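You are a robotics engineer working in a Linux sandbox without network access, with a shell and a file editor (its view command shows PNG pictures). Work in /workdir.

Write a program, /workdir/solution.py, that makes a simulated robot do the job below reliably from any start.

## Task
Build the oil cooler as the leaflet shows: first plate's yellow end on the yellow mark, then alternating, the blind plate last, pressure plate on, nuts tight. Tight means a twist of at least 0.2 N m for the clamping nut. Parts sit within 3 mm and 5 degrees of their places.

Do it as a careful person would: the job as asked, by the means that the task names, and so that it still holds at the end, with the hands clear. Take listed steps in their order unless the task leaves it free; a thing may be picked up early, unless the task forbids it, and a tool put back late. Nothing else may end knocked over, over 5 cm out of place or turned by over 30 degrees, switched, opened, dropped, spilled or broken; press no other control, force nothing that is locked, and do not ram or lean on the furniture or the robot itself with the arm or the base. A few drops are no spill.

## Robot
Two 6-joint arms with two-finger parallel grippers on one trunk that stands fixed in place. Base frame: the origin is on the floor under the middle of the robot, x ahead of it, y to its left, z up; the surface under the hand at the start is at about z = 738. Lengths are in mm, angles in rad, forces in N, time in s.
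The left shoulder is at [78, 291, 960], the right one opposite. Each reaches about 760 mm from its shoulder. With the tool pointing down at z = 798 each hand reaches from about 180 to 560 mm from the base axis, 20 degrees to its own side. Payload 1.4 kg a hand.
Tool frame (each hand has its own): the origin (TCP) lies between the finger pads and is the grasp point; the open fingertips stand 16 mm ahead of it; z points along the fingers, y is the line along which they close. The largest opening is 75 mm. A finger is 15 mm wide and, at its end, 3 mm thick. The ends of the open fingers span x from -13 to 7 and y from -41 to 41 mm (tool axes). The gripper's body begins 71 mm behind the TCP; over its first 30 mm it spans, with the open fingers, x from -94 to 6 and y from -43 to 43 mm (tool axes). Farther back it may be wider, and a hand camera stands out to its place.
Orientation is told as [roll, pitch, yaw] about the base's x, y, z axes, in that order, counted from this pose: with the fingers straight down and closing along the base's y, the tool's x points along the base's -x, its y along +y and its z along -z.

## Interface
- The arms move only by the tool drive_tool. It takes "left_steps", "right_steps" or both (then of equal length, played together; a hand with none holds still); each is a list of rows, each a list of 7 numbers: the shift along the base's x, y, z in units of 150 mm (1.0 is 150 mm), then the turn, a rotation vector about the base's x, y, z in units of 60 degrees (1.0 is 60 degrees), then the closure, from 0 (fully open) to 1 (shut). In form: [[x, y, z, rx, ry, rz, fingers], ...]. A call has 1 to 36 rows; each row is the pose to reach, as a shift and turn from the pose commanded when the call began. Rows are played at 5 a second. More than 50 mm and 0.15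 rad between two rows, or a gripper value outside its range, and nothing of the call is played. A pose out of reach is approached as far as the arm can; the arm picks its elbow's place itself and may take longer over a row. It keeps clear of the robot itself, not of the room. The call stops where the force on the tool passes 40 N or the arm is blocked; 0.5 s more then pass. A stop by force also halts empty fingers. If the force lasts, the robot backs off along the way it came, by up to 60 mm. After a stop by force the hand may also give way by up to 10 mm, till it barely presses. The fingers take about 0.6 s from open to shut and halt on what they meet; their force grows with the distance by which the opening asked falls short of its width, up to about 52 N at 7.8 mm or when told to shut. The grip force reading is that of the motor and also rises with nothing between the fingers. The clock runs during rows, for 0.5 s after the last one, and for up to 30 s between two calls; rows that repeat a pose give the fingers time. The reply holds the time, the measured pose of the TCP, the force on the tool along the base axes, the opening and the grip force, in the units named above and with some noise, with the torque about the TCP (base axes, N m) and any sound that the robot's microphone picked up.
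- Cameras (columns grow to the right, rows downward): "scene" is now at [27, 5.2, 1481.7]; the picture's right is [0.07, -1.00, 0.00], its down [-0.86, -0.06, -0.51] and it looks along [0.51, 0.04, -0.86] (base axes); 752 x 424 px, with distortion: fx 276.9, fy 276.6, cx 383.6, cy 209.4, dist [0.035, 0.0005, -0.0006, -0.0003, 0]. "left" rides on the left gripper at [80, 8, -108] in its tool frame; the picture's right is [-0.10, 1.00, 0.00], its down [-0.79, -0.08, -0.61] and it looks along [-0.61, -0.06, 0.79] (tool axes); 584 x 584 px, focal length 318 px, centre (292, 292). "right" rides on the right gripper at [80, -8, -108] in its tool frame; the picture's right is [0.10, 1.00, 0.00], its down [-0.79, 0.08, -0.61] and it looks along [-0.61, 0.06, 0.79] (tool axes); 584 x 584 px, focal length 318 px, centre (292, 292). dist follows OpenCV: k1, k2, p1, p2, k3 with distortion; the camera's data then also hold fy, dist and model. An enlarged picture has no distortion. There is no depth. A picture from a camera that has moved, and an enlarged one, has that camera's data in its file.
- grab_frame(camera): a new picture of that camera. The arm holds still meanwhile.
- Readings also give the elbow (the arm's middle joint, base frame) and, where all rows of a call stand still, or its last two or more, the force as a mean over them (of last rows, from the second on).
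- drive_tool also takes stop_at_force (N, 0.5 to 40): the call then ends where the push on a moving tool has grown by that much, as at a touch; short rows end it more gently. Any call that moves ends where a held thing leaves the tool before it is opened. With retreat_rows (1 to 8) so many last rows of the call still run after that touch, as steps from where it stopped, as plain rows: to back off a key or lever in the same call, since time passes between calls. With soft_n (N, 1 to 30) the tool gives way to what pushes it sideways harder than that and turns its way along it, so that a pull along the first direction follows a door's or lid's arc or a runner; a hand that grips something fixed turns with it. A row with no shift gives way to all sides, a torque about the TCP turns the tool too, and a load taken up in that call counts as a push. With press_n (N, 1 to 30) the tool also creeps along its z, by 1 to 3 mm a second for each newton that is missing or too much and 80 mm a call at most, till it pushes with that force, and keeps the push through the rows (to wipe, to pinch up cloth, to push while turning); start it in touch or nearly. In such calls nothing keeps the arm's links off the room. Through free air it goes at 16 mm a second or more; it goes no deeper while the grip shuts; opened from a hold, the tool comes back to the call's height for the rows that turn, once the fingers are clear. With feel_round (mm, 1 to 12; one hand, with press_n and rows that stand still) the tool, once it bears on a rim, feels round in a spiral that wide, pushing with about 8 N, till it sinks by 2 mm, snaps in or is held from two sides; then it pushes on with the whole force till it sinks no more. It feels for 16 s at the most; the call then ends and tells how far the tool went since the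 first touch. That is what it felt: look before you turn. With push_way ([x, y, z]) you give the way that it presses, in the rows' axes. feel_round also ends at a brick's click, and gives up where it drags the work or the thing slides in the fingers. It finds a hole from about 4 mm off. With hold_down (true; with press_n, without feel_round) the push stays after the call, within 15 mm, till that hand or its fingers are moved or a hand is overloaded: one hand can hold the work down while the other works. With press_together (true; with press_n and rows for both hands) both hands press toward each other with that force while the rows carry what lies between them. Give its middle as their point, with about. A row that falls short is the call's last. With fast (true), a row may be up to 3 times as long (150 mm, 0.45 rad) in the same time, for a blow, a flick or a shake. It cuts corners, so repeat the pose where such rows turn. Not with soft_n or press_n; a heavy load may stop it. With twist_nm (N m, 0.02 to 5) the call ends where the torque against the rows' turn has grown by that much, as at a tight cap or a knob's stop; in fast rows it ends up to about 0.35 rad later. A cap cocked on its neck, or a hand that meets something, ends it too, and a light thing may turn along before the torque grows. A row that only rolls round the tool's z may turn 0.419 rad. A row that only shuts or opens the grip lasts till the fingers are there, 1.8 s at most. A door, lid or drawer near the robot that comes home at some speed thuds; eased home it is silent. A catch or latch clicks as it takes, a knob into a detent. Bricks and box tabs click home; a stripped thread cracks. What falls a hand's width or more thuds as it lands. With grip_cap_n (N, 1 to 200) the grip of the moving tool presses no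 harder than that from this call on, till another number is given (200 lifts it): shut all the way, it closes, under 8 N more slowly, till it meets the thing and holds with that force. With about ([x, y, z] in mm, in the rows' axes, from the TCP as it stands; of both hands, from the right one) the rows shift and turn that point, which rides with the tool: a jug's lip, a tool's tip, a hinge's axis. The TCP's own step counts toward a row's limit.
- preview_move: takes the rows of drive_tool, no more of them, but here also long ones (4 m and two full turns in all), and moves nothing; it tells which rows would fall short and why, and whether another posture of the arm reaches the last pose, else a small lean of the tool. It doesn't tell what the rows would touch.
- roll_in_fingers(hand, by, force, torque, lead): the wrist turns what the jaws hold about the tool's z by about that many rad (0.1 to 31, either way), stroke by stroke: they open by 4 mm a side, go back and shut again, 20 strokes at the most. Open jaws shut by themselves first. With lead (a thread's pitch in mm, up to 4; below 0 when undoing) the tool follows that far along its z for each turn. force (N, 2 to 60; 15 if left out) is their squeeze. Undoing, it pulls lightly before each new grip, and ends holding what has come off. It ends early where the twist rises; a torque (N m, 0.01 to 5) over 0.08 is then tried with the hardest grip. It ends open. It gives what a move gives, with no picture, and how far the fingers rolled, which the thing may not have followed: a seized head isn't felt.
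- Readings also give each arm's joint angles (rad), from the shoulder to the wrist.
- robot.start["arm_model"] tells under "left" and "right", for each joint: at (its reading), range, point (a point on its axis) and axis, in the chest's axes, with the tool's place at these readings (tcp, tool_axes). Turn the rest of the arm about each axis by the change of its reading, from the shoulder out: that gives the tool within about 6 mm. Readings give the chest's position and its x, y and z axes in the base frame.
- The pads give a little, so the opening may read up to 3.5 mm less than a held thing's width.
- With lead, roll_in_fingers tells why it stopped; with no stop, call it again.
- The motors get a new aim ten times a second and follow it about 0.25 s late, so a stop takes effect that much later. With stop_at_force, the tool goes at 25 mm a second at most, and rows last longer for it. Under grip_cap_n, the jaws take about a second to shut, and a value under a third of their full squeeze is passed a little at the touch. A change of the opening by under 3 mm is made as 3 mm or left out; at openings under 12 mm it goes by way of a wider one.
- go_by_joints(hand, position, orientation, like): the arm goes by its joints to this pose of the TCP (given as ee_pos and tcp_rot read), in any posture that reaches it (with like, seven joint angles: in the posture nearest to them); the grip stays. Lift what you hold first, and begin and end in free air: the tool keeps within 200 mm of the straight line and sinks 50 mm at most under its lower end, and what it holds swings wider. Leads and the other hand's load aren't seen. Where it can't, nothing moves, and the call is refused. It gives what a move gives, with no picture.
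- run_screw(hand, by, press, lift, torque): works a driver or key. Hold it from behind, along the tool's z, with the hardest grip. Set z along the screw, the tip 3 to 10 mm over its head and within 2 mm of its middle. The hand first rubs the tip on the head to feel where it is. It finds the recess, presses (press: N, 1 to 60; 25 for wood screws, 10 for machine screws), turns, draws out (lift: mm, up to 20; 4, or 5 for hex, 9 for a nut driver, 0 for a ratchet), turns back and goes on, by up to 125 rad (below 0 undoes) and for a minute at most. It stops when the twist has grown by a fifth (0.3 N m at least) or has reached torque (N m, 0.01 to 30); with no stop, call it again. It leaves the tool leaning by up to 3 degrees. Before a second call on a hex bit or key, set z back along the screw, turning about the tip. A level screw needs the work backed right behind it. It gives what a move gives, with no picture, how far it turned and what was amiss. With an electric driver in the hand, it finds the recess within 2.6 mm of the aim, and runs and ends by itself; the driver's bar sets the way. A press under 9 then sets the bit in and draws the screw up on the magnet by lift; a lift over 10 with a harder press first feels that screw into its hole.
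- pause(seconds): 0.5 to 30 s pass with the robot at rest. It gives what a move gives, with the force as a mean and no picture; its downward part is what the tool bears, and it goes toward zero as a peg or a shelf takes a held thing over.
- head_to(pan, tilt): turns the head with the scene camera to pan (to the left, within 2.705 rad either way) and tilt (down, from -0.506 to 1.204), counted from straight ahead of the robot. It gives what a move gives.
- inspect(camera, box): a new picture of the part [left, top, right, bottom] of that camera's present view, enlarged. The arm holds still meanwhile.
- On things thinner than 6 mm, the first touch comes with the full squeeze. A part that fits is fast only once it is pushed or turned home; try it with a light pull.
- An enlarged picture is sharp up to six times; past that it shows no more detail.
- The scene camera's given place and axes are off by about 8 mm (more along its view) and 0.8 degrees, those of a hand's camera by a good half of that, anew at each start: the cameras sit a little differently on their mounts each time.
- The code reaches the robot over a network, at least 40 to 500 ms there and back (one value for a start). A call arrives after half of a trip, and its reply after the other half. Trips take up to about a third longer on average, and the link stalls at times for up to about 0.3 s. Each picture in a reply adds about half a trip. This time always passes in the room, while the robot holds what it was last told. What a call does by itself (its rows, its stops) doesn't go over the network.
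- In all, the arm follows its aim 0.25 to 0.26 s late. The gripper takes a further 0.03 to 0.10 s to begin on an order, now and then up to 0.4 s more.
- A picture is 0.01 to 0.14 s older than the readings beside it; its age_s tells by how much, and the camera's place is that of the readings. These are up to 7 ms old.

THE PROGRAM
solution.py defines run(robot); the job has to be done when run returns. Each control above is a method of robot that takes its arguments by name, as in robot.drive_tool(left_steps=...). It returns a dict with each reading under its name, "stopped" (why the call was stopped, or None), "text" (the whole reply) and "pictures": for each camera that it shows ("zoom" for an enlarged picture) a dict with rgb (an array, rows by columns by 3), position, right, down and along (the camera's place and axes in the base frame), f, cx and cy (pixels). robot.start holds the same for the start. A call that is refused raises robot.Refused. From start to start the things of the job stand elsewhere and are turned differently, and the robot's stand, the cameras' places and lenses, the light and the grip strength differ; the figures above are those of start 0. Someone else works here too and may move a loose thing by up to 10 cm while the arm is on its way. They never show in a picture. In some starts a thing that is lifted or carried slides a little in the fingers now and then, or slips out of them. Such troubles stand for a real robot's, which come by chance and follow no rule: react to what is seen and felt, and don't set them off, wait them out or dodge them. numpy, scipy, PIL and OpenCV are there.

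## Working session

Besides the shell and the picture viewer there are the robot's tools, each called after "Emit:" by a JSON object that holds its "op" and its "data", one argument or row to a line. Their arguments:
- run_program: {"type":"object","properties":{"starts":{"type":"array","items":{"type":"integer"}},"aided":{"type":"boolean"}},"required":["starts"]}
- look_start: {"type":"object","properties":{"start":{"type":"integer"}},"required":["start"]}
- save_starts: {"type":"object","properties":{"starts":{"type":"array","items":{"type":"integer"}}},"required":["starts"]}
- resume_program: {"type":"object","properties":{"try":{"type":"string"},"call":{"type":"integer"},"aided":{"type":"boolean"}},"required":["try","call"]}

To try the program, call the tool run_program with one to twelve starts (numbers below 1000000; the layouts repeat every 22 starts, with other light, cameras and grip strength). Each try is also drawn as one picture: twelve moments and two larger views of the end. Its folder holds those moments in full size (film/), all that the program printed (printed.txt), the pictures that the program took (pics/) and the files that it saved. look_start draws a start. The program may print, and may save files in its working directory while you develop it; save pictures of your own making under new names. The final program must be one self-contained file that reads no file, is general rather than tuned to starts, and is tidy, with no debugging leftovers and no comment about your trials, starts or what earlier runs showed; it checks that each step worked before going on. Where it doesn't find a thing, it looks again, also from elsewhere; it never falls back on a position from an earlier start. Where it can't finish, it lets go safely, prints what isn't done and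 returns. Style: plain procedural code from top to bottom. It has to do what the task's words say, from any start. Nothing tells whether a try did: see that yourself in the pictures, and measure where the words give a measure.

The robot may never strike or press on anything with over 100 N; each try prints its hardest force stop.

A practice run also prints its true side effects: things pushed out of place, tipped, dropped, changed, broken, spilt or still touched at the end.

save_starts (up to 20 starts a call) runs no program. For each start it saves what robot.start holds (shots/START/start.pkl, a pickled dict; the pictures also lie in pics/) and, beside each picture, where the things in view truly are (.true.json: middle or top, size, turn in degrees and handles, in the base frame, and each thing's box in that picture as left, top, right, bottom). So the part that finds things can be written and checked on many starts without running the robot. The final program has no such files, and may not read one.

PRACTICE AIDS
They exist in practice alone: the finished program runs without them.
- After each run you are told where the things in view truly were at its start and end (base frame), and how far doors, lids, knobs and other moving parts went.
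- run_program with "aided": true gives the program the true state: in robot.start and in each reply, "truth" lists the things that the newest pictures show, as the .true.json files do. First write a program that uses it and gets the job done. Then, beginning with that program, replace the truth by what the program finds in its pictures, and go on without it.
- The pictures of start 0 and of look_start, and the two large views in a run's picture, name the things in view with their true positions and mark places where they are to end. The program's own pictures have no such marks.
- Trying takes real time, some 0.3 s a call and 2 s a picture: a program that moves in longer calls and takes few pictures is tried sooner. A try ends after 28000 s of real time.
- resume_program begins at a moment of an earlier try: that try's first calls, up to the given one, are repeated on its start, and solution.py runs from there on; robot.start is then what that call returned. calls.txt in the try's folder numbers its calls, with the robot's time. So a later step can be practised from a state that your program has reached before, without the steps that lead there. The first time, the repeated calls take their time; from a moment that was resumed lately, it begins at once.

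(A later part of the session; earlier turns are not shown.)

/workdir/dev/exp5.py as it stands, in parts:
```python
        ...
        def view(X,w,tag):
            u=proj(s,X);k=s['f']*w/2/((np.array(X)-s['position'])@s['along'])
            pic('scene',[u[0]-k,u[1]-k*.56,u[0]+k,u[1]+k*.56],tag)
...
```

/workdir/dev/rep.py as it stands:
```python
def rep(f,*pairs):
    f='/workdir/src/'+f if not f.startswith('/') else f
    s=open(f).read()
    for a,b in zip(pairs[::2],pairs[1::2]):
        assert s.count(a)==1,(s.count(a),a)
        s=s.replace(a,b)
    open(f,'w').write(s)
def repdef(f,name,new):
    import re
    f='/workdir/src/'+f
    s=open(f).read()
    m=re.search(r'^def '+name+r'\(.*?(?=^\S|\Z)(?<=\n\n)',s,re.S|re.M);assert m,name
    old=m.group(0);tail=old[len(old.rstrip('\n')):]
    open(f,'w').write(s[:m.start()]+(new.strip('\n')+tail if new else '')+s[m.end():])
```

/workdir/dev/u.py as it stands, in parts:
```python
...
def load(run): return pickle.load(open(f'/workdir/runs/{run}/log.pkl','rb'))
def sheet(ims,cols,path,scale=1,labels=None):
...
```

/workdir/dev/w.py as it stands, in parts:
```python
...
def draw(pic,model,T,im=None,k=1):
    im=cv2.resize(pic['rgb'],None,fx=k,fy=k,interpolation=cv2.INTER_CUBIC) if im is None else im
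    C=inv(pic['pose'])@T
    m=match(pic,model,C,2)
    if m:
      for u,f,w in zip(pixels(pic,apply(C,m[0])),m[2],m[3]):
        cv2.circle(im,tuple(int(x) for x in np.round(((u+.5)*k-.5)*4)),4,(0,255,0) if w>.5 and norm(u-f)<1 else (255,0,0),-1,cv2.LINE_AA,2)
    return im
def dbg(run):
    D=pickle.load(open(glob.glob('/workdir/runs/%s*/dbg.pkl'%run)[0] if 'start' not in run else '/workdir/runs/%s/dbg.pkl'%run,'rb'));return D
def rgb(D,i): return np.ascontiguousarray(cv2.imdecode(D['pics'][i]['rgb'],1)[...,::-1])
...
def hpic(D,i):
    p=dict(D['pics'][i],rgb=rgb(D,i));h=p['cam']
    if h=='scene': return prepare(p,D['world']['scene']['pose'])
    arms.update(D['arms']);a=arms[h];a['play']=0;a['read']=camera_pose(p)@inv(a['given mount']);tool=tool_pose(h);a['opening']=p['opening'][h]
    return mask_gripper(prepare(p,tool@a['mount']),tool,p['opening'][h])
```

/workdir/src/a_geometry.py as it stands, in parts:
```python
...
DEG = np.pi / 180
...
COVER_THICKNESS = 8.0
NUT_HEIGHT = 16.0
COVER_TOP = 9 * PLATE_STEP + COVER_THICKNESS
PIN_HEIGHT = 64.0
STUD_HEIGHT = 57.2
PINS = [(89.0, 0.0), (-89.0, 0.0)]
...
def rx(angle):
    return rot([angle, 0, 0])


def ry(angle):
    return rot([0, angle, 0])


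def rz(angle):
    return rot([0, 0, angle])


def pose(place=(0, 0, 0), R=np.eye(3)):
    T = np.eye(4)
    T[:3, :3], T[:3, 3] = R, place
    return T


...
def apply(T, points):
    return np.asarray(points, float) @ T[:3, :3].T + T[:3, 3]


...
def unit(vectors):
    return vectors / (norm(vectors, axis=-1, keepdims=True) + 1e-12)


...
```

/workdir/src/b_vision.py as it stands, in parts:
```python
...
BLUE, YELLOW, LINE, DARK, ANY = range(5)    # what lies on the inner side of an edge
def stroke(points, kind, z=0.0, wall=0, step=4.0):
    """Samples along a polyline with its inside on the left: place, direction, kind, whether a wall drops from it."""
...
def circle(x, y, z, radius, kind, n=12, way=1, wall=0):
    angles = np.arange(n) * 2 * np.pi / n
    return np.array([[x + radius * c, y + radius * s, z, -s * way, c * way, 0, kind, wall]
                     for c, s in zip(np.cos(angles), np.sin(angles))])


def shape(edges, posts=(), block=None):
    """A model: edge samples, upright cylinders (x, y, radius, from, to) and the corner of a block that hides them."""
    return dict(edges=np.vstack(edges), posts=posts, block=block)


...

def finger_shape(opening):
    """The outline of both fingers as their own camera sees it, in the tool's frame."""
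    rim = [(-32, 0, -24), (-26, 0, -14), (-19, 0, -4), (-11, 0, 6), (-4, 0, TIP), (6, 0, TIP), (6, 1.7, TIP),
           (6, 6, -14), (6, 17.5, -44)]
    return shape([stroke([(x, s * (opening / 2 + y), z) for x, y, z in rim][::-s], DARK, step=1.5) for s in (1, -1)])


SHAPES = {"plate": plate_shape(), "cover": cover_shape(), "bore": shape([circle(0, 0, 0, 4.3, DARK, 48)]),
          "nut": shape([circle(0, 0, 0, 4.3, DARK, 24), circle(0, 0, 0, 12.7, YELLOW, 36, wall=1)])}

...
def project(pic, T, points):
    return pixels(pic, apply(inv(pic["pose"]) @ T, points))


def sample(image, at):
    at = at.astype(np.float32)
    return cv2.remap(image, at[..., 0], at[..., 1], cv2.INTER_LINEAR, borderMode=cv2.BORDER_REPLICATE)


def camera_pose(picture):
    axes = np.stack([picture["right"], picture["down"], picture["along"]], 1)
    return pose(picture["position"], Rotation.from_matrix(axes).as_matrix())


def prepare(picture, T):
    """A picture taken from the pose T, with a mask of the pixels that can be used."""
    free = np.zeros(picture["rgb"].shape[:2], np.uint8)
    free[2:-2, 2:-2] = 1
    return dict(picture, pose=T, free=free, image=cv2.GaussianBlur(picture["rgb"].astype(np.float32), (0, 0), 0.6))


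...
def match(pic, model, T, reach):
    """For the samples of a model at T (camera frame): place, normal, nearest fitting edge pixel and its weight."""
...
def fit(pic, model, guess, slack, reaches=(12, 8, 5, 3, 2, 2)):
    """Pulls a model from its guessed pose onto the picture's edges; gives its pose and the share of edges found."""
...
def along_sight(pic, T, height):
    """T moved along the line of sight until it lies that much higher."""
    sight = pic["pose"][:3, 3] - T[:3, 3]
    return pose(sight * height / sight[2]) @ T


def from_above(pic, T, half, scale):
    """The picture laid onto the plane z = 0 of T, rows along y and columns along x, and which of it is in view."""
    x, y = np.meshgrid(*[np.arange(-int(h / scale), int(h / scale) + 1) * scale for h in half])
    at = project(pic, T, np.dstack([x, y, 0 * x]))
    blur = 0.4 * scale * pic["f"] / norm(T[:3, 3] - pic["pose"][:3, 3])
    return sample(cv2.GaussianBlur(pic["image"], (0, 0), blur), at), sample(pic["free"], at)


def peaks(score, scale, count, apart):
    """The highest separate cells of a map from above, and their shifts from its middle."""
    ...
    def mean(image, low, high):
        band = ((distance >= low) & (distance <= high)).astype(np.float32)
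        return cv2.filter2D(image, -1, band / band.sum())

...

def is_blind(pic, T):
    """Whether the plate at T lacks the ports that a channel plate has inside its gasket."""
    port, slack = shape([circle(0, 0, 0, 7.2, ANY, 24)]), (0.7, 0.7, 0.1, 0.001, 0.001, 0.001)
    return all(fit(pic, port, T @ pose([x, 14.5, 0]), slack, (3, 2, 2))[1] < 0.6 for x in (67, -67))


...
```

View /workdir/dev/a.png

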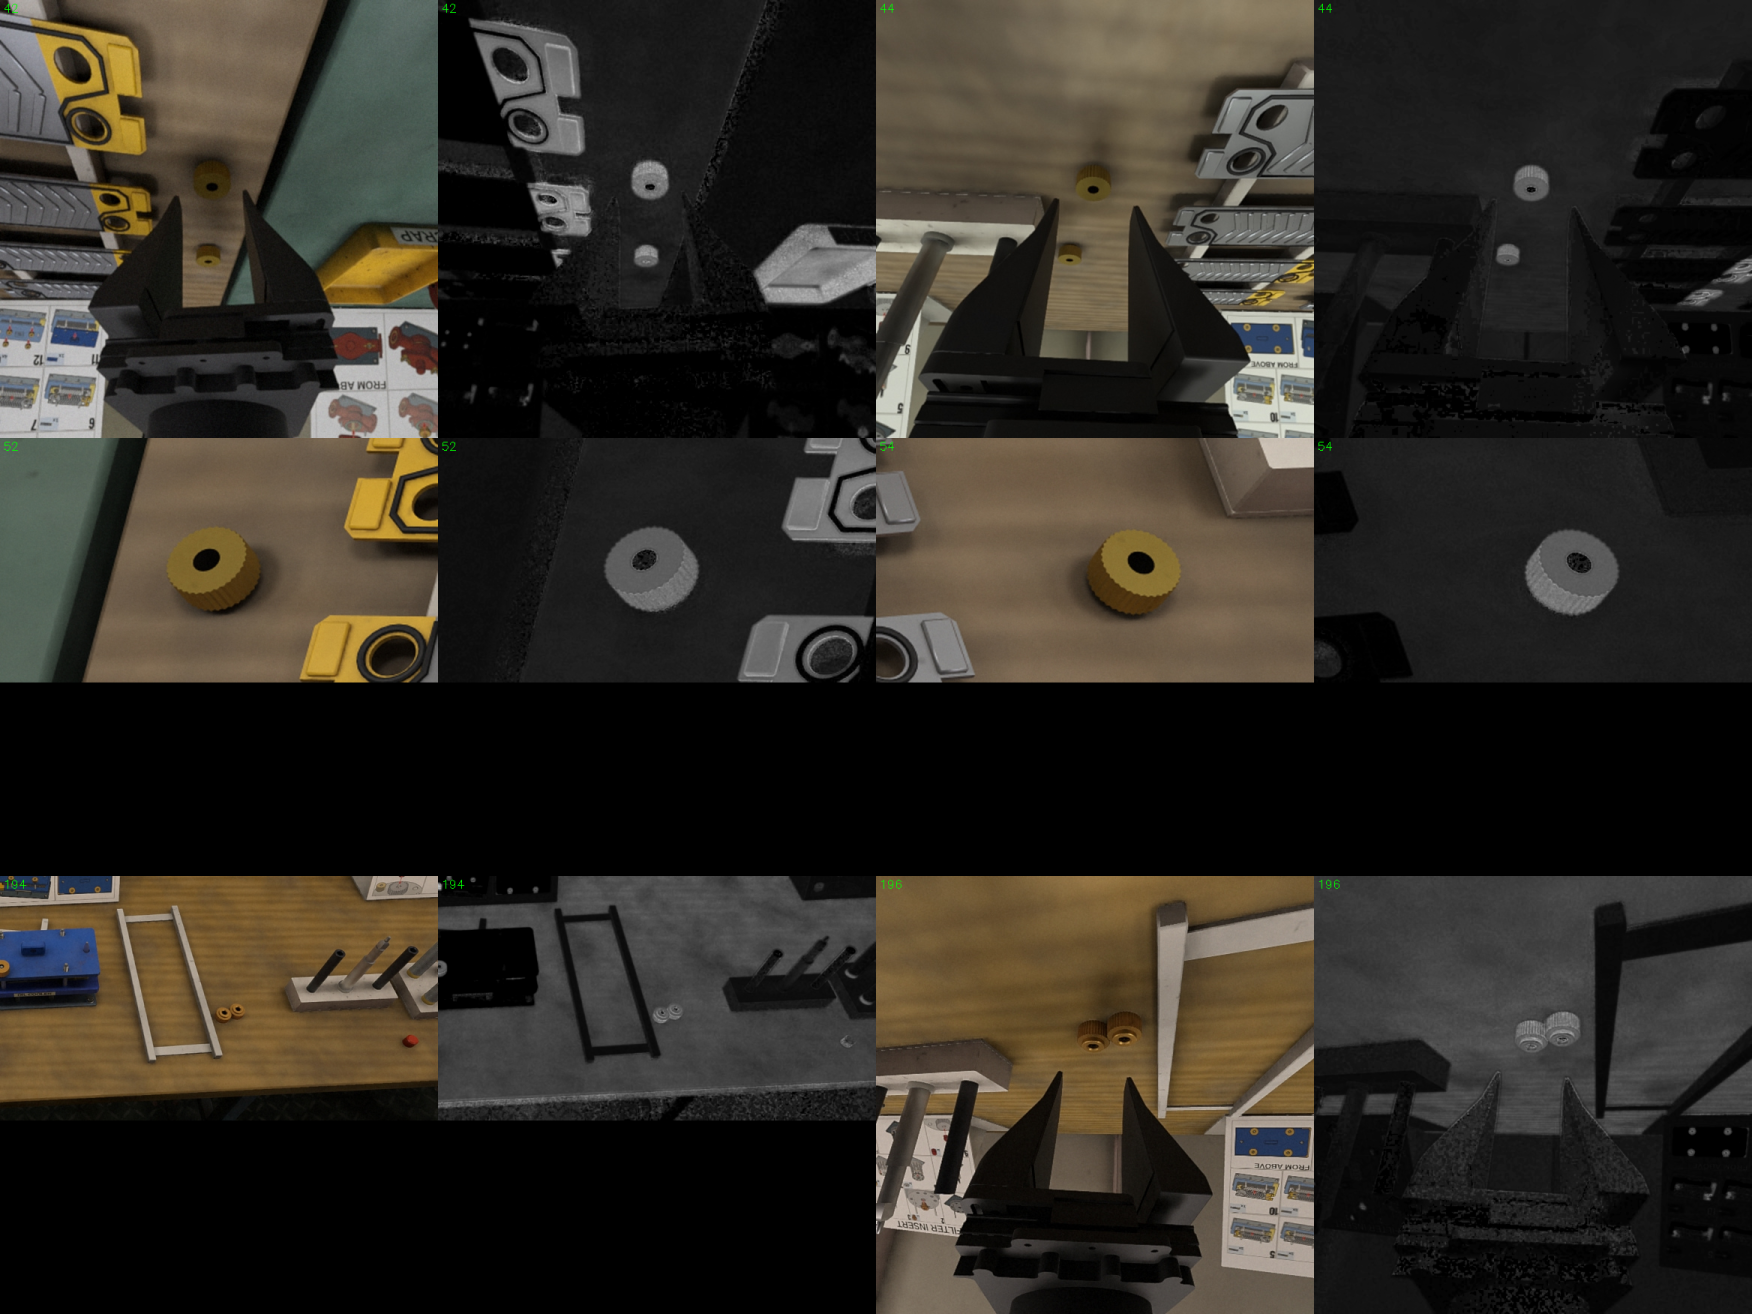

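```bash
cd /workdir/dev; grep -E 'NUT|nut|STOPPED|cover|DROPPED' ../runs/026_start7/notes.txt | grep -v SURVEY| sed -E 's/  +/ /g' | cut -c1-220 | tail -32; cat > t28.py <<'E'
from w import *
D=dbg('025_start7')
print([ (t['centre'],t['yaw'],t['tilt']) for t in D['pics'][194]['truth'] if 'clamping' in t['name']])
print([ (t['centre'],t['yaw'],t['tilt']) for t in D['pics'][196]['truth'] if 'clamping' in t['name']])
a=cv2.resize(rgb(D,196)[150:270,250:370],None,fx=4,fy=4,interpolation=cv2.INTER_CUBIC)
D=dbg('026_start7');n=len(D['pics'])
sheet([a]+[rgb(D,i)[:,160:600] for i in range(n-5,n-1)],5,'a.png',0.7)
E
python t28.py
```

```text
[c95 p31 116s] DROPPED 5
[c109 p34 133s] DROPPED 5
[c162 p40 194s] PLAN cover [ 0. 0. 44.] [402.41 8.47 742.45 -0.16 0.06 94.73] left [ 7.99 -0. 18.4 180. 45. -0. ] 
[c164 p41 198s] lying cover (([ 2.89 30.94 -1.11 0.19 0.3 -0.75], 0.90))
[c166 p42 199s] lying cover (([-2.15 1.51 0.18 0.14 -0.06 -0.18], 0.79))
[c173 p43 205s] held cover [ 0.8 -1.18 0.98 -0.41 0.21 -0.12] 0.81 13.80
[c175 p43 207s] DROPPED 5
[c175 p43 207s] T cover the left arm was stopped: test drop
[c179 p43 211s] PLAN nut [52. 37. 60.] [513.21 394.1 750.52 -0. 0. 0. ] left [ -2.14 -0.57 3.14 -180. 15. -165. ] 
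[c180 p43 213s] STOPPED left time_s: 323.8
[c180 p43 213s] T nut the left arm was stopped: stopped in row 16 (left hand): the force on the tool passed its limit at 40 N (the readings are from after the stop); the commanded pose is now the measured one
[c184 p43 218s] PLAN nut [-52. -37. 60.] [ 457.89 -400.48 750.54 0. -0. 0. ] right [ -4.72 1.27 2.33 180. 28. 165. ] 
[c186 p44 220s] lying nut (([-6.04 -0.42 -0.58 0. 0. 0. ], 0.82))
[c189 p45 222s] lying nut (([ 1.22 -0.65 -0.38 -0. 0. -0. ], 0.72))
[c198 p46 228s] held nut [ 1.31 0.03 -1.26 -0.45 0.67 0.15] 1.00 24.40
[c200 p46 230s] DROPPED 5
[c200 p46 230s] T nut the right arm was stopped: test drop
[c203 p46 234s] PLAN nut [-52. 37. 60.] [ 402.83 -381.84 750.55 0. -0. -0. ] right [ -2.14 0.57 3.14 180. 15. 165. ] 
[c205 p47 236s] lying nut (([-5.36 -0.99 -0.89 0. 0. -0. ], 0.97))
[c207 p48 237s] lying nut (([ 1.06 0.09 -0.64 0. 0. -0. ], 0.91))
[c215 p49 242s] held nut [ 0.51 0.01 -0.89 -0.65 0.64 0.11] 1.00 24.40
[c217 p49 245s] DROPPED 6
[c217 p49 245s] T nut the right arm was stopped: test drop
[c220 p49 247s] PLAN nut [ 52. -37. 60.] [513.21 394.1 750.52 -0. 0. 0. ] left [ -4.72 -1.27 2.33 -180. 28. -165. ] 
[c222 p50 249s] lying nut (([-1.75 0.47 -0.92 0. 0. -0. ], 1.00))
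[c224 p51 250s] lying nut (([ 1.48 1.71 -0.72 0. 0. 0. ], 0.91))
[c229 p52 254s] held nut [-0.31 0.71 -0.63 0.96 -0.12 0.13] 0.21 25.60
[c229 p52 254s] T nut the nut is not seen in the fingers
[c238 p57 268s] NUT (343.00, 383.00, 739.00) -111.00 0
[c239 p58 269s] NUT (511.00, 399.00, 739.00) -87.00 0
[c240 p59 270s] NUT (409.00, -378.00, 739.00) -118.00 0
[c241 p60 270s] NUT (465.00, -395.00, 739.00) -115.00 0
[]
[]
```

View /workdir/dev/a.png

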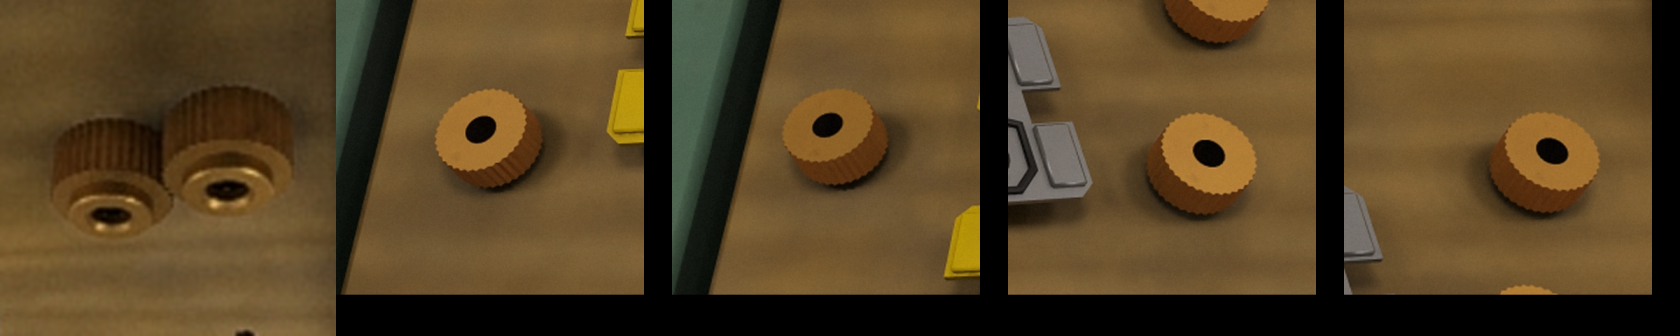

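```bash
cd /workdir/dev; cat t27.py; sed -n 1,30p t9.py; ls ../shots | tr '\n' ' '; python - <<'E'
from w import *
L=load('008_start0');print(type(L),len(L)); 
for x in L[:12]: print(type(x), [ (k if not isinstance(k,(dict,np.ndarray)) else (list(k.keys())[:6] if isinstance(k,dict) else k.shape)) for k in x][:8])
t=pickle.load(open('t5.pkl','rb'));print(type(t),list(t.keys()) if isinstance(t,dict) else len(t)); v=t[list(t)[0]];print([type(a) for a in v])
E
```

```text
from w import *
def simulate():
    steps=[('plate',k==8,[pose([0,0,4*k+2],rz(k*np.pi))]) for k in range(9)]+[('cover',False,[pose([0,0,44],rz(a)) for a in (0,np.pi)])]+[('nut',False,[pose([*u,60],rz(a*DEG)) for a in range(0,360,15)]) for u in STUDS]
    out=[];t0=time.time()
    for kind,blind,seats in steps:
        for i in range(3):
            try: part,hand,grip,rest=plan(kind,[p for p in world['parts'][kind] if p['blind']==blind],seats)
            except Trouble as e: out.append('FAIL');break
            if rest is not None: out.append('%s>(%d,%s%d,t%d,%d)'%(hand[0],spare_reach(hand,part['pose']@grip['hold']),'em'[int(grip['width']>40)],round(np.arccos(grip['up'][2])/DEG),round(np.arcsin(grip['hold'][2,0])/DEG),norm(gap(part['pose'],rest)[3:])/DEG));part['pose']=rest;continue
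            out.append(hand[0].upper())
            world['parts'][kind]=[p for p in world['parts'][kind] if p is not part]
            if kind!='nut':world['top']=kind,seats[0]
            break
    return ' '.join(out)
if __name__=='__main__':
  ims=[]
  for run in sys.argv[1:]:
    D=dbg(run);world.update(D['world'],top=None);arms.update(D['arms'])
    I=[i for i,p in enumerate(D['pics']) if p['cam']=='scene' and i>6][:3];P=iter([hpic(D,i) for i in I])
    import w
    w.park=lambda h:None;w.scene_picture=lambda *a:next(P)
    map_clutter(survey())
    c,H=world['clutter'];g=cv2.imread('clutter.png');g[...,2]=g[...,1];g[...,0]=np.clip(g[...,0]+H[1:-1,1:-1]**.5*15,0,255);ims.append(np.ascontiguousarray(np.rot90(g)[:,::-1]))
    print(run,simulate())
  sheet(ims,2,'a.png',1)
from w import *
ims=[];lab=[];out={}
for s in (0,1,2,4,5,7,11,13,14,15,16,19):
    L=load('008_start%d'%s);t0=time.time()
    P=[prepare(e['p'],camera_pose(e['p'])) for e in L]
    turns=np.r_[-15:16:3,165:196:3]*DEG
    g=search(P[1],base_shape(),pose([500,0,790],rz(np.pi/2)),(300,120),turns,3,2.5)
    r=[fit(P[1],base_shape(),x,(20,20,20,.02,.02,.1)) for x in g]
    G=max(r,key=lambda a:a[1])[0]
    res=[fit(P[2],base_shape(),along_sight(P[2],levelled(G),h),(20,20,20,.03,.03,.1)) for h in (0,-15,15)]
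    W,q=max(res,key=lambda a:a[1])
    bl=[t for t in L[0]['truth'] if t['name']=='blind plate'][0]
    print(s,[round(a[1],2) for a in r],[round(a[1],2) for a in res],W[:3,3],bl['centre'][2]+37,gap(levelled(W),W)[3:]/DEG,round(time.time()-t0,1))
    out[s]=W
    fix=levelled(W)@inv(W)
    for t in L[0]['truth']:
        if t['name']=='clamping nut':
            c=np.array(t['centre']);p=P[3] if c[1]>W[1,3] else P[5]
            top,_=from_above(p,pose(c+[0,0,8]),(40,40),.5);ims.append(top.astype(np.uint8));lab.append(s)
    for hand,i in (('left',6),('right',9)):
        e=L[i];tool=pose(e['r'][hand+'_ee_pos'],Rotation.from_euler('xyz',e['r'][hand+'_tcp_rot']).as_matrix()@DOWN)
        o=[]
        for j in (0,1,2):
            e=L[i+j];tool=pose(e['r'][hand+'_ee_pos'],Rotation.from_euler('xyz',e['r'][hand+'_tcp_rot']).as_matrix()@DOWN)
            T,q=fit(P[i+j],finger_shape(e['r'][hand+'_gripper_width']),tool,(6,6,6,.008,.008,.008),(40,30,20,12,8,5,3,3) if j<2 else (20,12,8,5,3,2,2))
            o+=[*gap(tool,T)[:3],q]
        print('    ',hand,np.array(o))
pickle.dump(out,open('t9.pkl','wb'))
sheet(ims,8,'a.png',1,lab)
0 1 10 11 12 13 14 15 16 17 18 19 2 3 4 5 6 7 8 9 <class 'list'> 12
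<class 'dict'> ['cam', 'tag', 'r', 'p', 'truth']
<class 'dict'> ['cam', 'tag', 'r', 'p', 'truth']
<class 'dict'> ['cam', 'tag', 'r', 'p', 'truth']
<class 'dict'> ['cam', 'tag', 'r', 'p', 'truth']
<class 'dict'> ['cam', 'tag', 'r', 'p', 'truth']
<class 'dict'> ['cam', 'tag', 'r', 'p', 'truth']
<class 'dict'> ['cam', 'tag', 'r', 'p', 'truth']
<class 'dict'> ['cam', 'tag', 'r', 'p', 'truth']
<class 'dict'> ['cam', 'tag', 'r', 'p', 'truth']
<class 'dict'> ['cam', 'tag', 'r', 'p', 'truth']
<class 'dict'> ['cam', 'tag', 'r', 'p', 'truth']
<class 'dict'> ['cam', 'tag', 'r', 'p', 'truth']
<class 'dict'> [0, 1, 2, 4, 5, 7, 11, 13, 14, 15, 16, 19]
[<class 'numpy.ndarray'>, <class 'list'>]
```

```bash
cd /workdir/dev; cat > t28.py <<'E'
from w import *
import json
ims=[];lab=[];sat=[]
for s in (0,1,2,4,5,7,11,13,14,15,16,19):
    L=load('008_start%d'%s);W=pickle.load(open('t9.pkl','rb'))[s]
    P=[prepare(e['p'],camera_pose(e['p'])) for e in L]
    for t in [t for t in L[0]['truth'] if t['name']=='clamping nut'][:1]:
        c=np.array(t['centre']);p=P[3] if c[1]>W[1,3] else P[5]
        top,_=from_above(p,pose(c+[0,0,8]),(45,45),.6);ims.append(top.astype(np.uint8));lab.append(s)
        sat.append(np.uint8(np.clip((top[...,0]-top[...,2])/(top[...,0]+top[...,2]+10),0,1)*255))
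sheet(ims+sat,12,'a.png',.9,lab*2)
for s in range(20):
    T=json.load(open(glob.glob('../shots/%d/**/*scene.true.json'%s,recursive=True)[0]))
    T=T if isinstance(T,list) else T.get('things',T)
    print(s,[t.get('tilt') for t in T if 'clamping' in t['name']],end='; ')
E
python t28.py
```

```text
0 [0, 0, 0, 0]; 1 [0, 0, 0, 0]; 2 [0, 0, 0, 0]; 3 [0, 0, 0, 0]; 4 [0, 0, 0, 0]; 5 [0, 0, 0, 0]; 6 [0, 0, 0, 0]; 7 [0, 0, 0, 0]; 8 [0, 0, 0, 0]; 9 [0, 0, 0, 0]; 10 [0, 0, 0, 0]; 11 [0, 0, 0]; 12 [0, 0, 0, 0]; 13 [0, 0, 0, 0]; 14 [0, 0, 0, 0]; 15 [0, 0, 0]; 16 [0, 0, 0, 0]; 17 [0, 0, 0, 0]; 18 [0, 0, 0, 0]; 19 [0, 0, 0, 0]; 
```

View /workdir/dev/a.png

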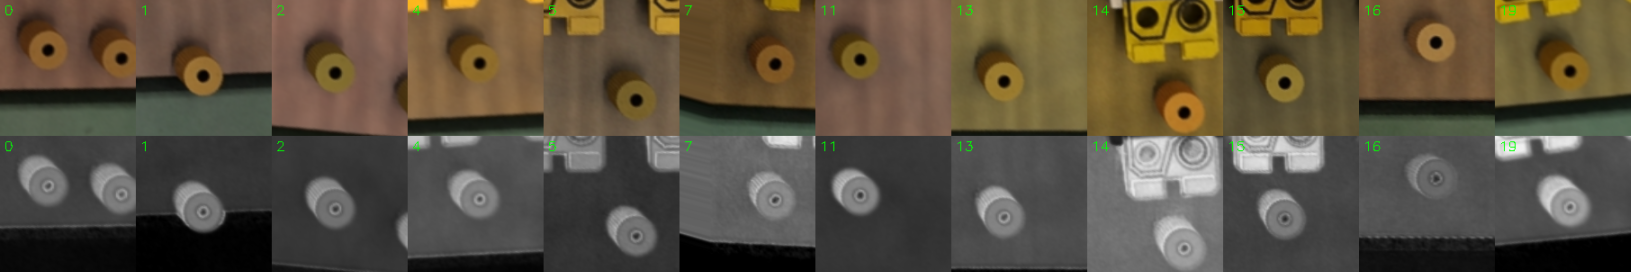

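```bash
cd /workdir/dev; cp -r ../src ../dev/src_before_nuts; cat > ed.py <<'E'
from rep import *
rep('a_geometry.py','NUT_HEIGHT = 16.0\n','NUT_HEIGHT = 16.0\nKNURL_HEIGHT = 12.0         # the nut\'s wide upper part; a narrower collar is under it\nKNURL_RADIUS = 12.8\n')
rep('b_vision.py','''def finger_shape(''','''def nut_shape(pic, T):
    """A nut at T as this picture shows it: the outlines of its knurl and collar, and the bore in the face in view."""
    eye, outlines = apply(inv(T), pic["pose"][:3, 3]), []
    for radius, end in ((KNURL_RADIUS, 0), (9.0, -NUT_HEIGHT)):
        rims = np.vstack([circle(0, 0, z, radius, ANY, int(3 * radius))[:, :3] for z in (end, -KNURL_HEIGHT)])
        hull = cv2.convexHull(np.float32(project(pic, T, rims)), returnPoints=False).ravel()
        outlines.append(stroke(rims[np.r_[hull, hull[0]]], ANY, step=2))
    knurl, collar = outlines
    if eye[2] > -KNURL_HEIGHT:
        rays = eye - collar[:, :3]
        collar = collar[norm(collar[:, :2] - rays[:, :2] * (KNURL_HEIGHT + collar[:, 2:3]) / rays[:, 2:], axis=1) > 15]
    way = 1 if eye[2] > 0 else -1
    bore = circle(0, 0, min(0, way * NUT_HEIGHT), 4.3, DARK, 24, way)
    return shape([knurl, collar] + [bore] * int(abs(unit(eye)[2]) > 0.2))


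def finger_shape(''',
'''"bore": shape([circle(0, 0, 0, 4.3, DARK, 48)]),
          "nut": shape([circle(0, 0, 0, 4.3, DARK, 24), circle(0, 0, 0, 12.7, YELLOW, 36, wall=1)])}''',
'''"bore": shape([circle(0, 0, 0, 4.3, DARK, 48)])}''',
'''def is_blind(''','''def search_brass(pic, T, radius, count):
    """Places in the plane of T of patches as small as a nut that are more strongly coloured than their surroundings."""
    size = KNURL_RADIUS * pic["f"] / norm(T[:3, 3] - pic["pose"][:3, 3])
    red, _, blue = cv2.split(cv2.GaussianBlur(pic["image"], (0, 0), 0.1 * size))
    patches = cv2.morphologyEx((red - blue) / (red + blue + 10), cv2.MORPH_TOPHAT, np.ones((int(3 * size),) * 2))
    score, free = from_above(dict(pic, image=cv2.GaussianBlur(patches, (0, 0), 0.55 * size)), T, radius, 1.0)
    summits = score == cv2.dilate(score, np.ones((9, 9)))
    return [T @ pose(shift) for _, shift in peaks((score - 0.03) * summits * free, 1.0, count, 15)]


def fit_nut_on_floor(pic, place, floor, attitudes):
    """The best fit of a nut that is seen toward a place and lies on a floor in one of the attitudes."""
    fits = []
    for R in attitudes:
        vertical = np.abs(R[2])
        middle = along_sight(pic, place, floor + np.interp(R[2, 2], [-1, 0, 1], [6, KNURL_RADIUS, 10]) - place[2, 3])
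        T = pose(middle[:3, 3], R) @ pose([0, 0, KNURL_HEIGHT / 2])
        for reaches in ((10, 6, 4), (3, 2, 2)):
            T, quality = fit(pic, nut_shape(pic, T), T, np.r_[10 - 9.5 * vertical, 0.001 + 0.2 * vertical], reaches)
        fits.append((T, quality))
    return max(fits, key=lambda result: result[1])


def is_blind(''')
E
python ed.py; cat > t29.py <<'E'
from w import *
ATT=[[np.eye(3)],[rx(np.pi)],[rz(a*DEG)@ry(np.pi/2) for a in range(0,360,30)]]
ims=[]
def crop(p,T):
    im=draw(p,nut_shape(p,T),T,k=2);u=(project(p,T,[0,0,-6])*2).astype(int);im=np.pad(im,((90,90),(90,90),(0,0)));return im[u[1]:u[1]+180,u[0]:u[0]+180]
def shrink(p,k):
    return prepare(dict(p,rgb=cv2.resize(p['rgb'],None,fx=k,fy=k,interpolation=cv2.INTER_AREA),f=p['f']*k,cx=p['cx']*k,cy=p['cy']*k),p['pose'])
import re
for run in ('026_start5','026_start7','026_start3','026_start8','025_start7','025_start2'):
    D=dbg(run);tab=D['world']['table'];P=None
    for l in open('../runs/%s/notes.txt'%run):
        m=re.match(r'\[c\d+ p(\d+) ',l)
        if not m: continue
        i=int(m.group(1))
        if 'PLAN nut' in l: P=np.array(re.findall(r'\[([^\]]*)\]',l)[2].split()[:3],float)
        if 'NUT (' in l: P=np.array(re.findall(r'\(([^)]*)\)',l)[0].split(','),float)
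        if 'lying nut' in l or 'NUT (' in l:
            p=hpic(D,i)
            if p['cam']=='scene':p=shrink(p,150/380)
            t0=time.time();c=search_brass(p,pose([*P[:2],tab+10]),(25,25),2)
            if not c: print(run,i,'none');continue
            r=[fit_nut_on_floor(p,c[0],tab,a) for a in ATT];b=max(r,key=lambda a:a[1])
            print(run,i,p['cam'],len(c),np.array([a[1] for a in r]),b[0][:3,3]-c[0][:3,3],b[0][:2,3]-P[:2],round(time.time()-t0,1));ims.append(crop(p,b[0]))
sheet(ims,10,'a.png',.9)
E
python t29.py
```

```text
026_start5 41 left 1 [0.63 0.5  0.41] [2.64 0.49 5.84] [-4.36 -0.51] 0.2
026_start5 42 left 1 [0.68 0.39 0.44] [4.61 0.22 5.6 ] [-2.39  1.22] 0.2
026_start5 43 right 1 [0.47 0.39 0.33] [ 3.87 -2.42  5.81] [-8.13  2.58] 0.2
026_start5 44 right 1 [0.71 0.39 0.4 ] [3.31 0.41 5.86] [-4.69 -1.59] 0.2
026_start5 45 left 1 [0.7  0.39 0.46] [3.68 0.74 5.76] [-3.32 -1.26] 0.2
026_start5 46 left 1 [0.91 0.39 0.41] [4.89 0.92 5.62] [-2.11  0.92] 0.2
026_start5 52 scene 1 [0.96 0.47 0.36] [4.66 3.93 6.  ] [-4.34 -4.07] 0.2
026_start5 53 scene 1 [0.98 0.49 0.37] [4.57 3.48 6.01] [-4.43 -4.52] 0.2
026_start5 54 scene 1 [0.4  0.46 0.38] [ 4.82 -4.4  -9.99] [-6.18 -4.4 ] 0.2
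026_start5 55 scene 1 [0.98 0.5  0.41] [ 4.39 -3.35  6.  ] [-5.61 -4.35] 0.2
026_start7 44 right 1 [0.8  0.39 0.38] [ 7.34 -2.22  5.91] [-6.66 -0.22] 0.2
026_start7 45 right 1 [0.73 0.42 0.44] [ 7.25 -1.67  5.82] [-6.75 -1.67] 0.2
026_start7 47 right 2 [0.85 0.47 0.38] [ 6.   -2.32  5.87] [-6.   -0.32] 0.2
026_start7 48 right 2 [0.79 0.48 0.33] [ 5.2  -1.56  5.83] [-5.8  -1.56] 0.2
026_start7 50 left 1 [0.87 0.48 0.47] [ 5.13 -0.27  5.84] [-2.87  0.73] 0.2
026_start7 51 left 2 [0.92 0.45 0.38] [ 4.29 -1.22  5.85] [-2.71  2.78] 0.2
026_start7 57 scene 2 [0.4  0.49 0.34] [  4.85   5.05 -10.01] [ 2.85 -3.95] 0.2
026_start7 58 scene 1 [0.96 0.49 0.37] [4.93 1.58 6.  ] [ 1.93 -6.42] 0.2
026_start7 59 scene 2 [0.17 0.21 0.33] [-0.79  6.76  2.78] [-10.79   8.76] 0.2
026_start7 60 scene 1 [0.18 0.18 0.32] [ 4.74 -1.11  2.8 ] [-9.26 -1.11] 0.2
026_start3 41 left 2 [0.89 0.48 0.45] [3.44 1.29 5.98] [2.44 3.29] 0.2
026_start3 42 left 2 [0.28 0.2  0.41] [-4.09 -9.81  2.85] [ 20.91 -34.81] 0.2
026_start3 44 left 1 [0.95 0.48 0.47] [4.8  2.69 5.99] [5.8  2.69] 0.2
026_start3 45 left 1 [0.92 0.43 0.45] [4.44 1.97 6.03] [6.44 2.97] 0.2
026_start3 47 right 2 [0.6  0.41 0.46] [3.76 1.42 5.76] [-4.24  1.42] 0.2
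026_start3 48 right 2 [0.62 0.42 0.43] [3.7  0.53 5.84] [-0.3   3.53] 0.2
026_start3 49 right 1 [0.68 0.36 0.38] [3.11 0.84 5.62] [0.11 3.84] 0.2
026_start3 55 scene 1 [0.24 0.47 0.31] [  3.68   6.33 -10.  ] [14.68 -4.67] 0.2
026_start3 56 scene 1 [1.   0.5  0.42] [5.47 5.23 6.03] [14.47 -5.77] 0.2
026_start3 57 scene 1 [0.99 0.47 0.37] [ 5.29 -2.03  6.01] [11.29 -5.03] 0.2
026_start3 58 scene 1 [0.99 0.47 0.39] [ 5.76 -2.77  6.01] [10.76 -4.77] 0.2
026_start8 41 left 2 [0.2  0.21 0.3 ] [-2.14 -2.63  2.88] [22.86 13.37] 0.2
026_start8 42 right 1 [0.74 0.41 0.46] [5.58 0.22 5.37] [-12.42   1.22] 0.2
026_start8 43 right 1 [0.7  0.41 0.47] [4.24 0.11 5.68] [-10.76   1.11] 0.2
026_start8 44 right 1 [0.63 0.42 0.44] [ 3.64 -0.15  5.66] [-10.36   0.85] 0.2
026_start8 46 left 2 [0.22 0.24 0.22] [10.28  1.35 -9.98] [35.28 19.35] 0.2
026_start8 51 scene 1 [0.99 0.43 0.37] [2.9  4.73 6.  ] [-9.1  -1.27] 0.2
026_start8 52 scene 1 [0.99 0.48 0.39] [3.52 3.92 6.  ] [-9.48  0.92] 0.2
026_start8 53 scene 1 [0.97 0.42 0.35] [ 3.71 -2.79  5.99] [1.71 1.21] 0.2
026_start8 54 scene 1 [0.99 0.45 0.38] [ 4.15 -2.49  5.99] [2.15 2.51] 0.2
025_start7 113 left 1 [0.87 0.49 0.34] [ 5.54 -0.87  5.89] [-2.46  3.13] 0.2
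025_start7 114 left 1 [0.15 0.12 0.26] [-3.11  3.41  2.84] [10.89 17.41] 0.2
025_start7 182 right 1 [0.28 0.42 0.4 ] [  9.83  -2.62 -10.21] [-7.17  0.38] 0.2
025_start7 183 right 1 [0.18 0.51 0.47] [  9.75  -2.68 -10.18] [-6.25 -1.68] 0.2
025_start7 189 right 2 [0.21 0.45 0.42] [  6.61  -6.68 -10.19] [-6.39 -0.68] 0.2
025_start7 190 right 2 [0.24 0.37 0.32] [  6.65  -6.06 -10.33] [-6.35 -0.06] 0.2
025_start7 196 right 1 [0.32 0.52 0.37] [  8.99   0.53 -10.3 ] [-13.01  22.53] 0.2
025_start7 201 right 1 [0.34 0.49 0.38] [  9.     1.22 -10.23] [-13.    23.22] 0.2
025_start7 206 right 1 [0.4  0.61 0.39] [ 10.33   0.71 -10.32] [-11.67  22.71] 0.2
025_start7 211 right 1 [0.41 0.54 0.4 ] [  9.6    0.03 -10.3 ] [-12.4   23.03] 0.2
025_start7 216 right 1 [0.36 0.47 0.35] [  9.07   1.26 -10.35] [-12.93  23.26] 0.2
025_start7 221 right 1 [0.39 0.5  0.38] [  8.93   1.06 -10.31] [-13.07  23.06] 0.2
025_start7 226 right 1 [0.38 0.51 0.4 ] [  9.08   0.09 -10.2 ] [-12.92  23.09] 0.2
025_start7 231 right 1 [0.36 0.52 0.38] [  9.37   0.69 -10.35] [-12.63  22.69] 0.2
025_start2 130 left 1 [0.74 0.38 0.43] [2.22 1.05 5.87] [3.22 4.05] 0.2
025_start2 131 left 1 [0.87 0.35 0.44] [2.75 0.96 5.89] [3.75 4.96] 0.2
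025_start2 141 left 1 [0.73 0.37 0.43] [3.07 1.01 5.85] [4.07 3.01] 0.2
025_start2 142 left 1 [0.83 0.38 0.36] [4.71 1.54 5.86] [4.71 4.54] 0.2
```

View /workdir/dev/a.png

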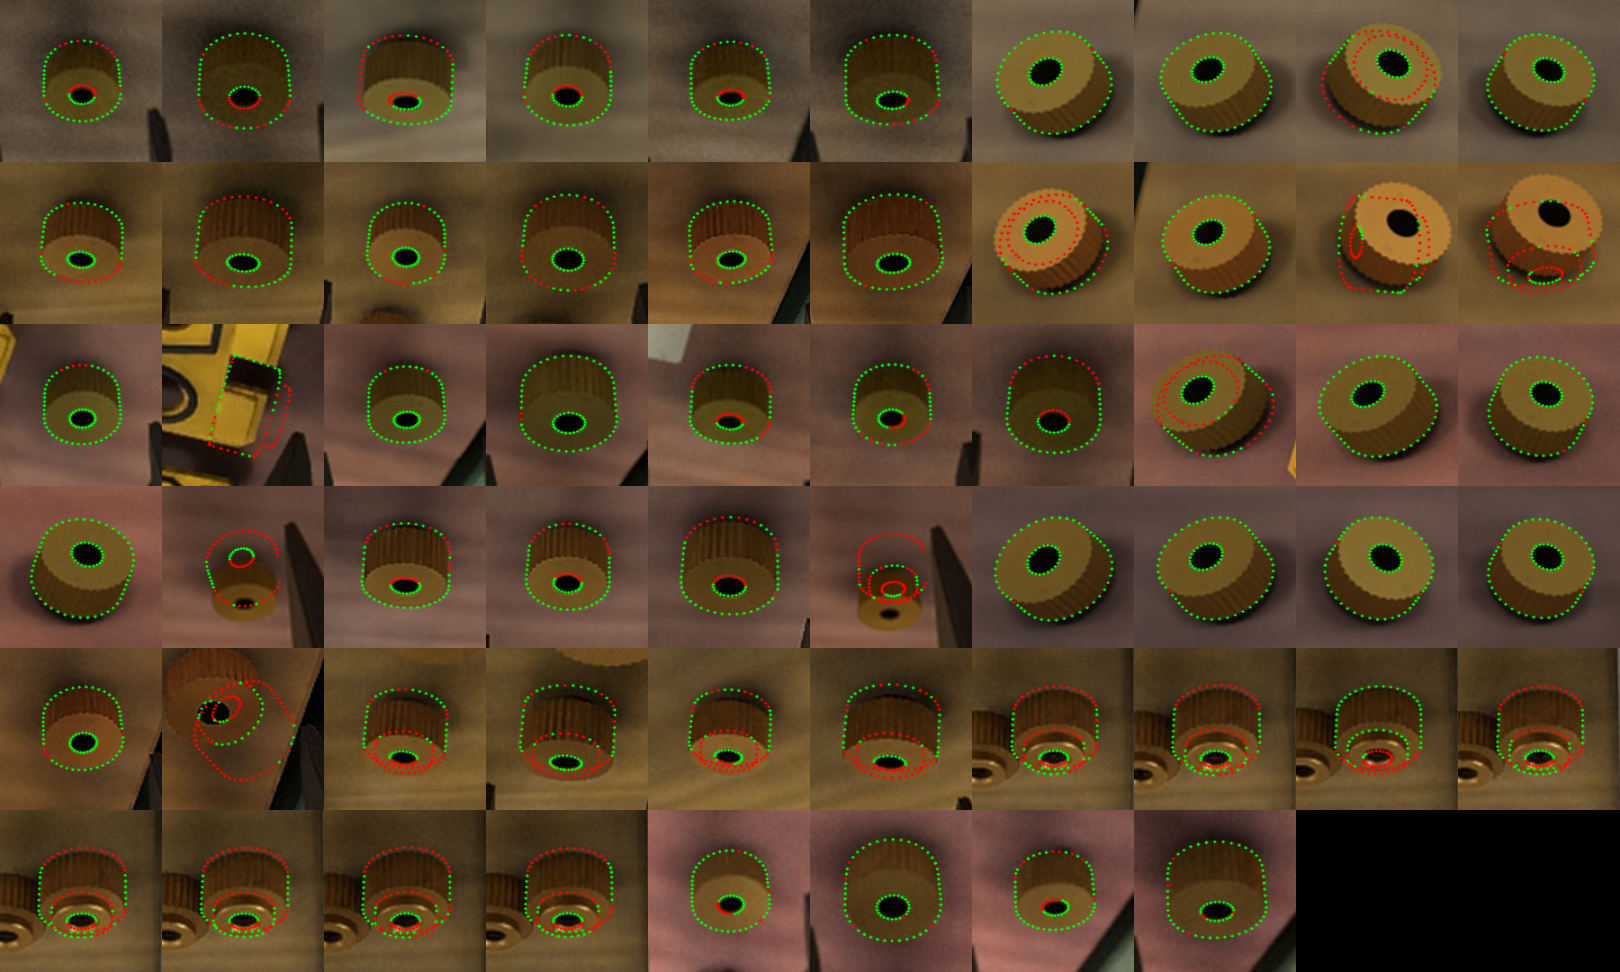

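```bash
cd /workdir/dev; cat > ed.py <<'E'
from rep import *
repdef('b_vision.py','fit_nut_on_floor','''
def find_nut(pic, around, radius):
    """A nut that lies as the pose `around` does, within a radius of it: its pose and the quality of the fit."""
    if "slopes" not in pic:
        gy, gx = np.gradient(np.log(pic["image"] + 15), axis=(0, 1))
        slopes = np.dstack([(gx ** 2 - gy ** 2).sum(2), 2 * (gx * gy).sum(2)]) / ((gx ** 2 + gy ** 2).sum(2, keepdims=True) + 0.01)
        pic["slopes"] = cv2.GaussianBlur(slopes * pic["free"][..., None], (0, 0), 1.0)
    edges = nut_shape(pic, around)["edges"]
    points, steps = apply(around, edges[:, :3]), np.arange(-radius, radius + 0.1, 0.8)
    shifts = np.array(list(itertools.product(steps, steps, (0,))))
    c, s = unit(project(pic, around, edges[:, :3] + edges[:, 3:6]) - project(pic, pose(), points)).T
    slopes = sample(pic["slopes"], project(pic, pose(), points + shifts[:, None]))
    T, vertical = pose(shifts[np.argmax(slopes[..., 0] @ (s * s - c * c) - slopes[..., 1] @ (2 * c * s))]) @ around, np.abs(around[2, :3])
    for reaches in ((4, 3), (3, 2, 2)):
        T, quality = fit(pic, nut_shape(pic, T), T, np.r_[10 - 8 * vertical, 0.01 + 0.2 * vertical], reaches)
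    return T, quality
''')
rep('b_vision.py','(9.0, -NUT_HEIGHT)','(COLLAR_RADIUS, -NUT_HEIGHT)','4.3, DARK, 24, way)','BORES[way > 0], DARK, 24, way)')
rep('a_geometry.py','KNURL_RADIUS = 12.8\n','KNURL_RADIUS = 12.8\nCOLLAR_RADIUS = 9.0\nBORES = [4.3, 4.3]\n')
E
python ed.py; cat > t29.py <<'E'
from w import *
import w,re
def crop(p,T,k=2):
    im=draw(p,nut_shape(p,T),T,k=k);u=(project(p,T,[0,0,-6])*k).astype(int);h=45*k;im=np.pad(im,((h,h),(h,h),(0,0)));return im[u[1]:u[1]+2*h,u[0]:u[0]+2*h]
def shrink(p,k):
    return prepare(dict(p,rgb=cv2.resize(p['rgb'],None,fx=k,fy=k,interpolation=cv2.INTER_AREA),f=p['f']*k,cx=p['cx']*k,cy=p['cy']*k),p['pose'])
C=[]
for run in ('026_start5','026_start7','026_start3','026_start8','025_start7','025_start2'):
    D=dbg(run);tab=D['world']['table'];P=None
    for l in open('../runs/%s/notes.txt'%run):
        m=re.match(r'\[c\d+ p(\d+) ',l)
        if not m: continue
        i=int(m.group(1))
        if 'PLAN nut' in l: P=np.array(re.findall(r'\[([^\]]*)\]',l)[2].split()[:3],float)
        if 'NUT (' in l: P=np.array(re.findall(r'\(([^)]*)\)',l)[0].split(','),float)
        if ('lying nut' in l or 'NUT (' in l) and not (run=='025_start7' and i>206):
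            p=hpic(D,i)
            if p['cam']=='scene':p=shrink(p,150/380)
            C.append((run,i,p,pose([*P[:2],tab+16]),run=='025_start7' and i>=196))
def att(T,R): return T@pose([0,0,-16+np.interp(R[2,2],[-1,0,1],[w.KNURL_HEIGHT/2,13,16-w.KNURL_HEIGHT/2])],R)@pose([0,0,w.KNURL_HEIGHT/2])
if __name__=='__main__':
  F=[(p,find_nut(p,att(T,rx(np.pi*u)),25)[0],u) for run,i,p,T,u in C]
  def score(u): return np.mean([find_nut(p,T,1.6)[1] for p,T,v in F if u==v])
  for name,vals,u in (('KNURL_HEIGHT',np.arange(10,12.6,.4),0),('KNURL_RADIUS',np.arange(12.2,13.1,.2),0),('COLLAR_RADIUS',np.arange(8,10.1,.3),1)):
    r=[]
    for v in vals: setattr(w,name,v);r.append(score(u))
    setattr(w,name,vals[np.argmax(r)]);print(name,vals,np.array(r))
  for u in (0,1):
    r=[];vals=np.arange(3.6,5.1,.2)
    for v in vals: w.BORES[1-u]=v;r.append(score(u))
    w.BORES[1-u]=vals[np.argmax(r)];print(u,vals,np.array(r))
  sheet([crop(p,find_nut(p,T,3)[0],5) for p,T,u in F if u],3,'a.png',1)
E
python t29.py
```

```text
KNURL_HEIGHT [10.  10.4 10.8 11.2 11.6 12.  12.4] [0.71 0.74 0.79 0.85 0.87 0.87 0.88]
KNURL_RADIUS [12.2 12.4 12.6 12.8 13. ] [0.72 0.79 0.85 0.88 0.87]
COLLAR_RADIUS [8.  8.3 8.6 8.9 9.2 9.5 9.8] [0.74 0.75 0.77 0.77 0.77 0.8  0.68]
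0 [3.6 3.8 4.  4.2 4.4 4.6 4.8 5. ] [0.77 0.82 0.88 0.88 0.86 0.79 0.68 0.63]
1 [3.6 3.8 4.  4.2 4.4 4.6 4.8 5. ] [0.75 0.78 0.78 0.78 0.75 0.73 0.74 0.72]
```

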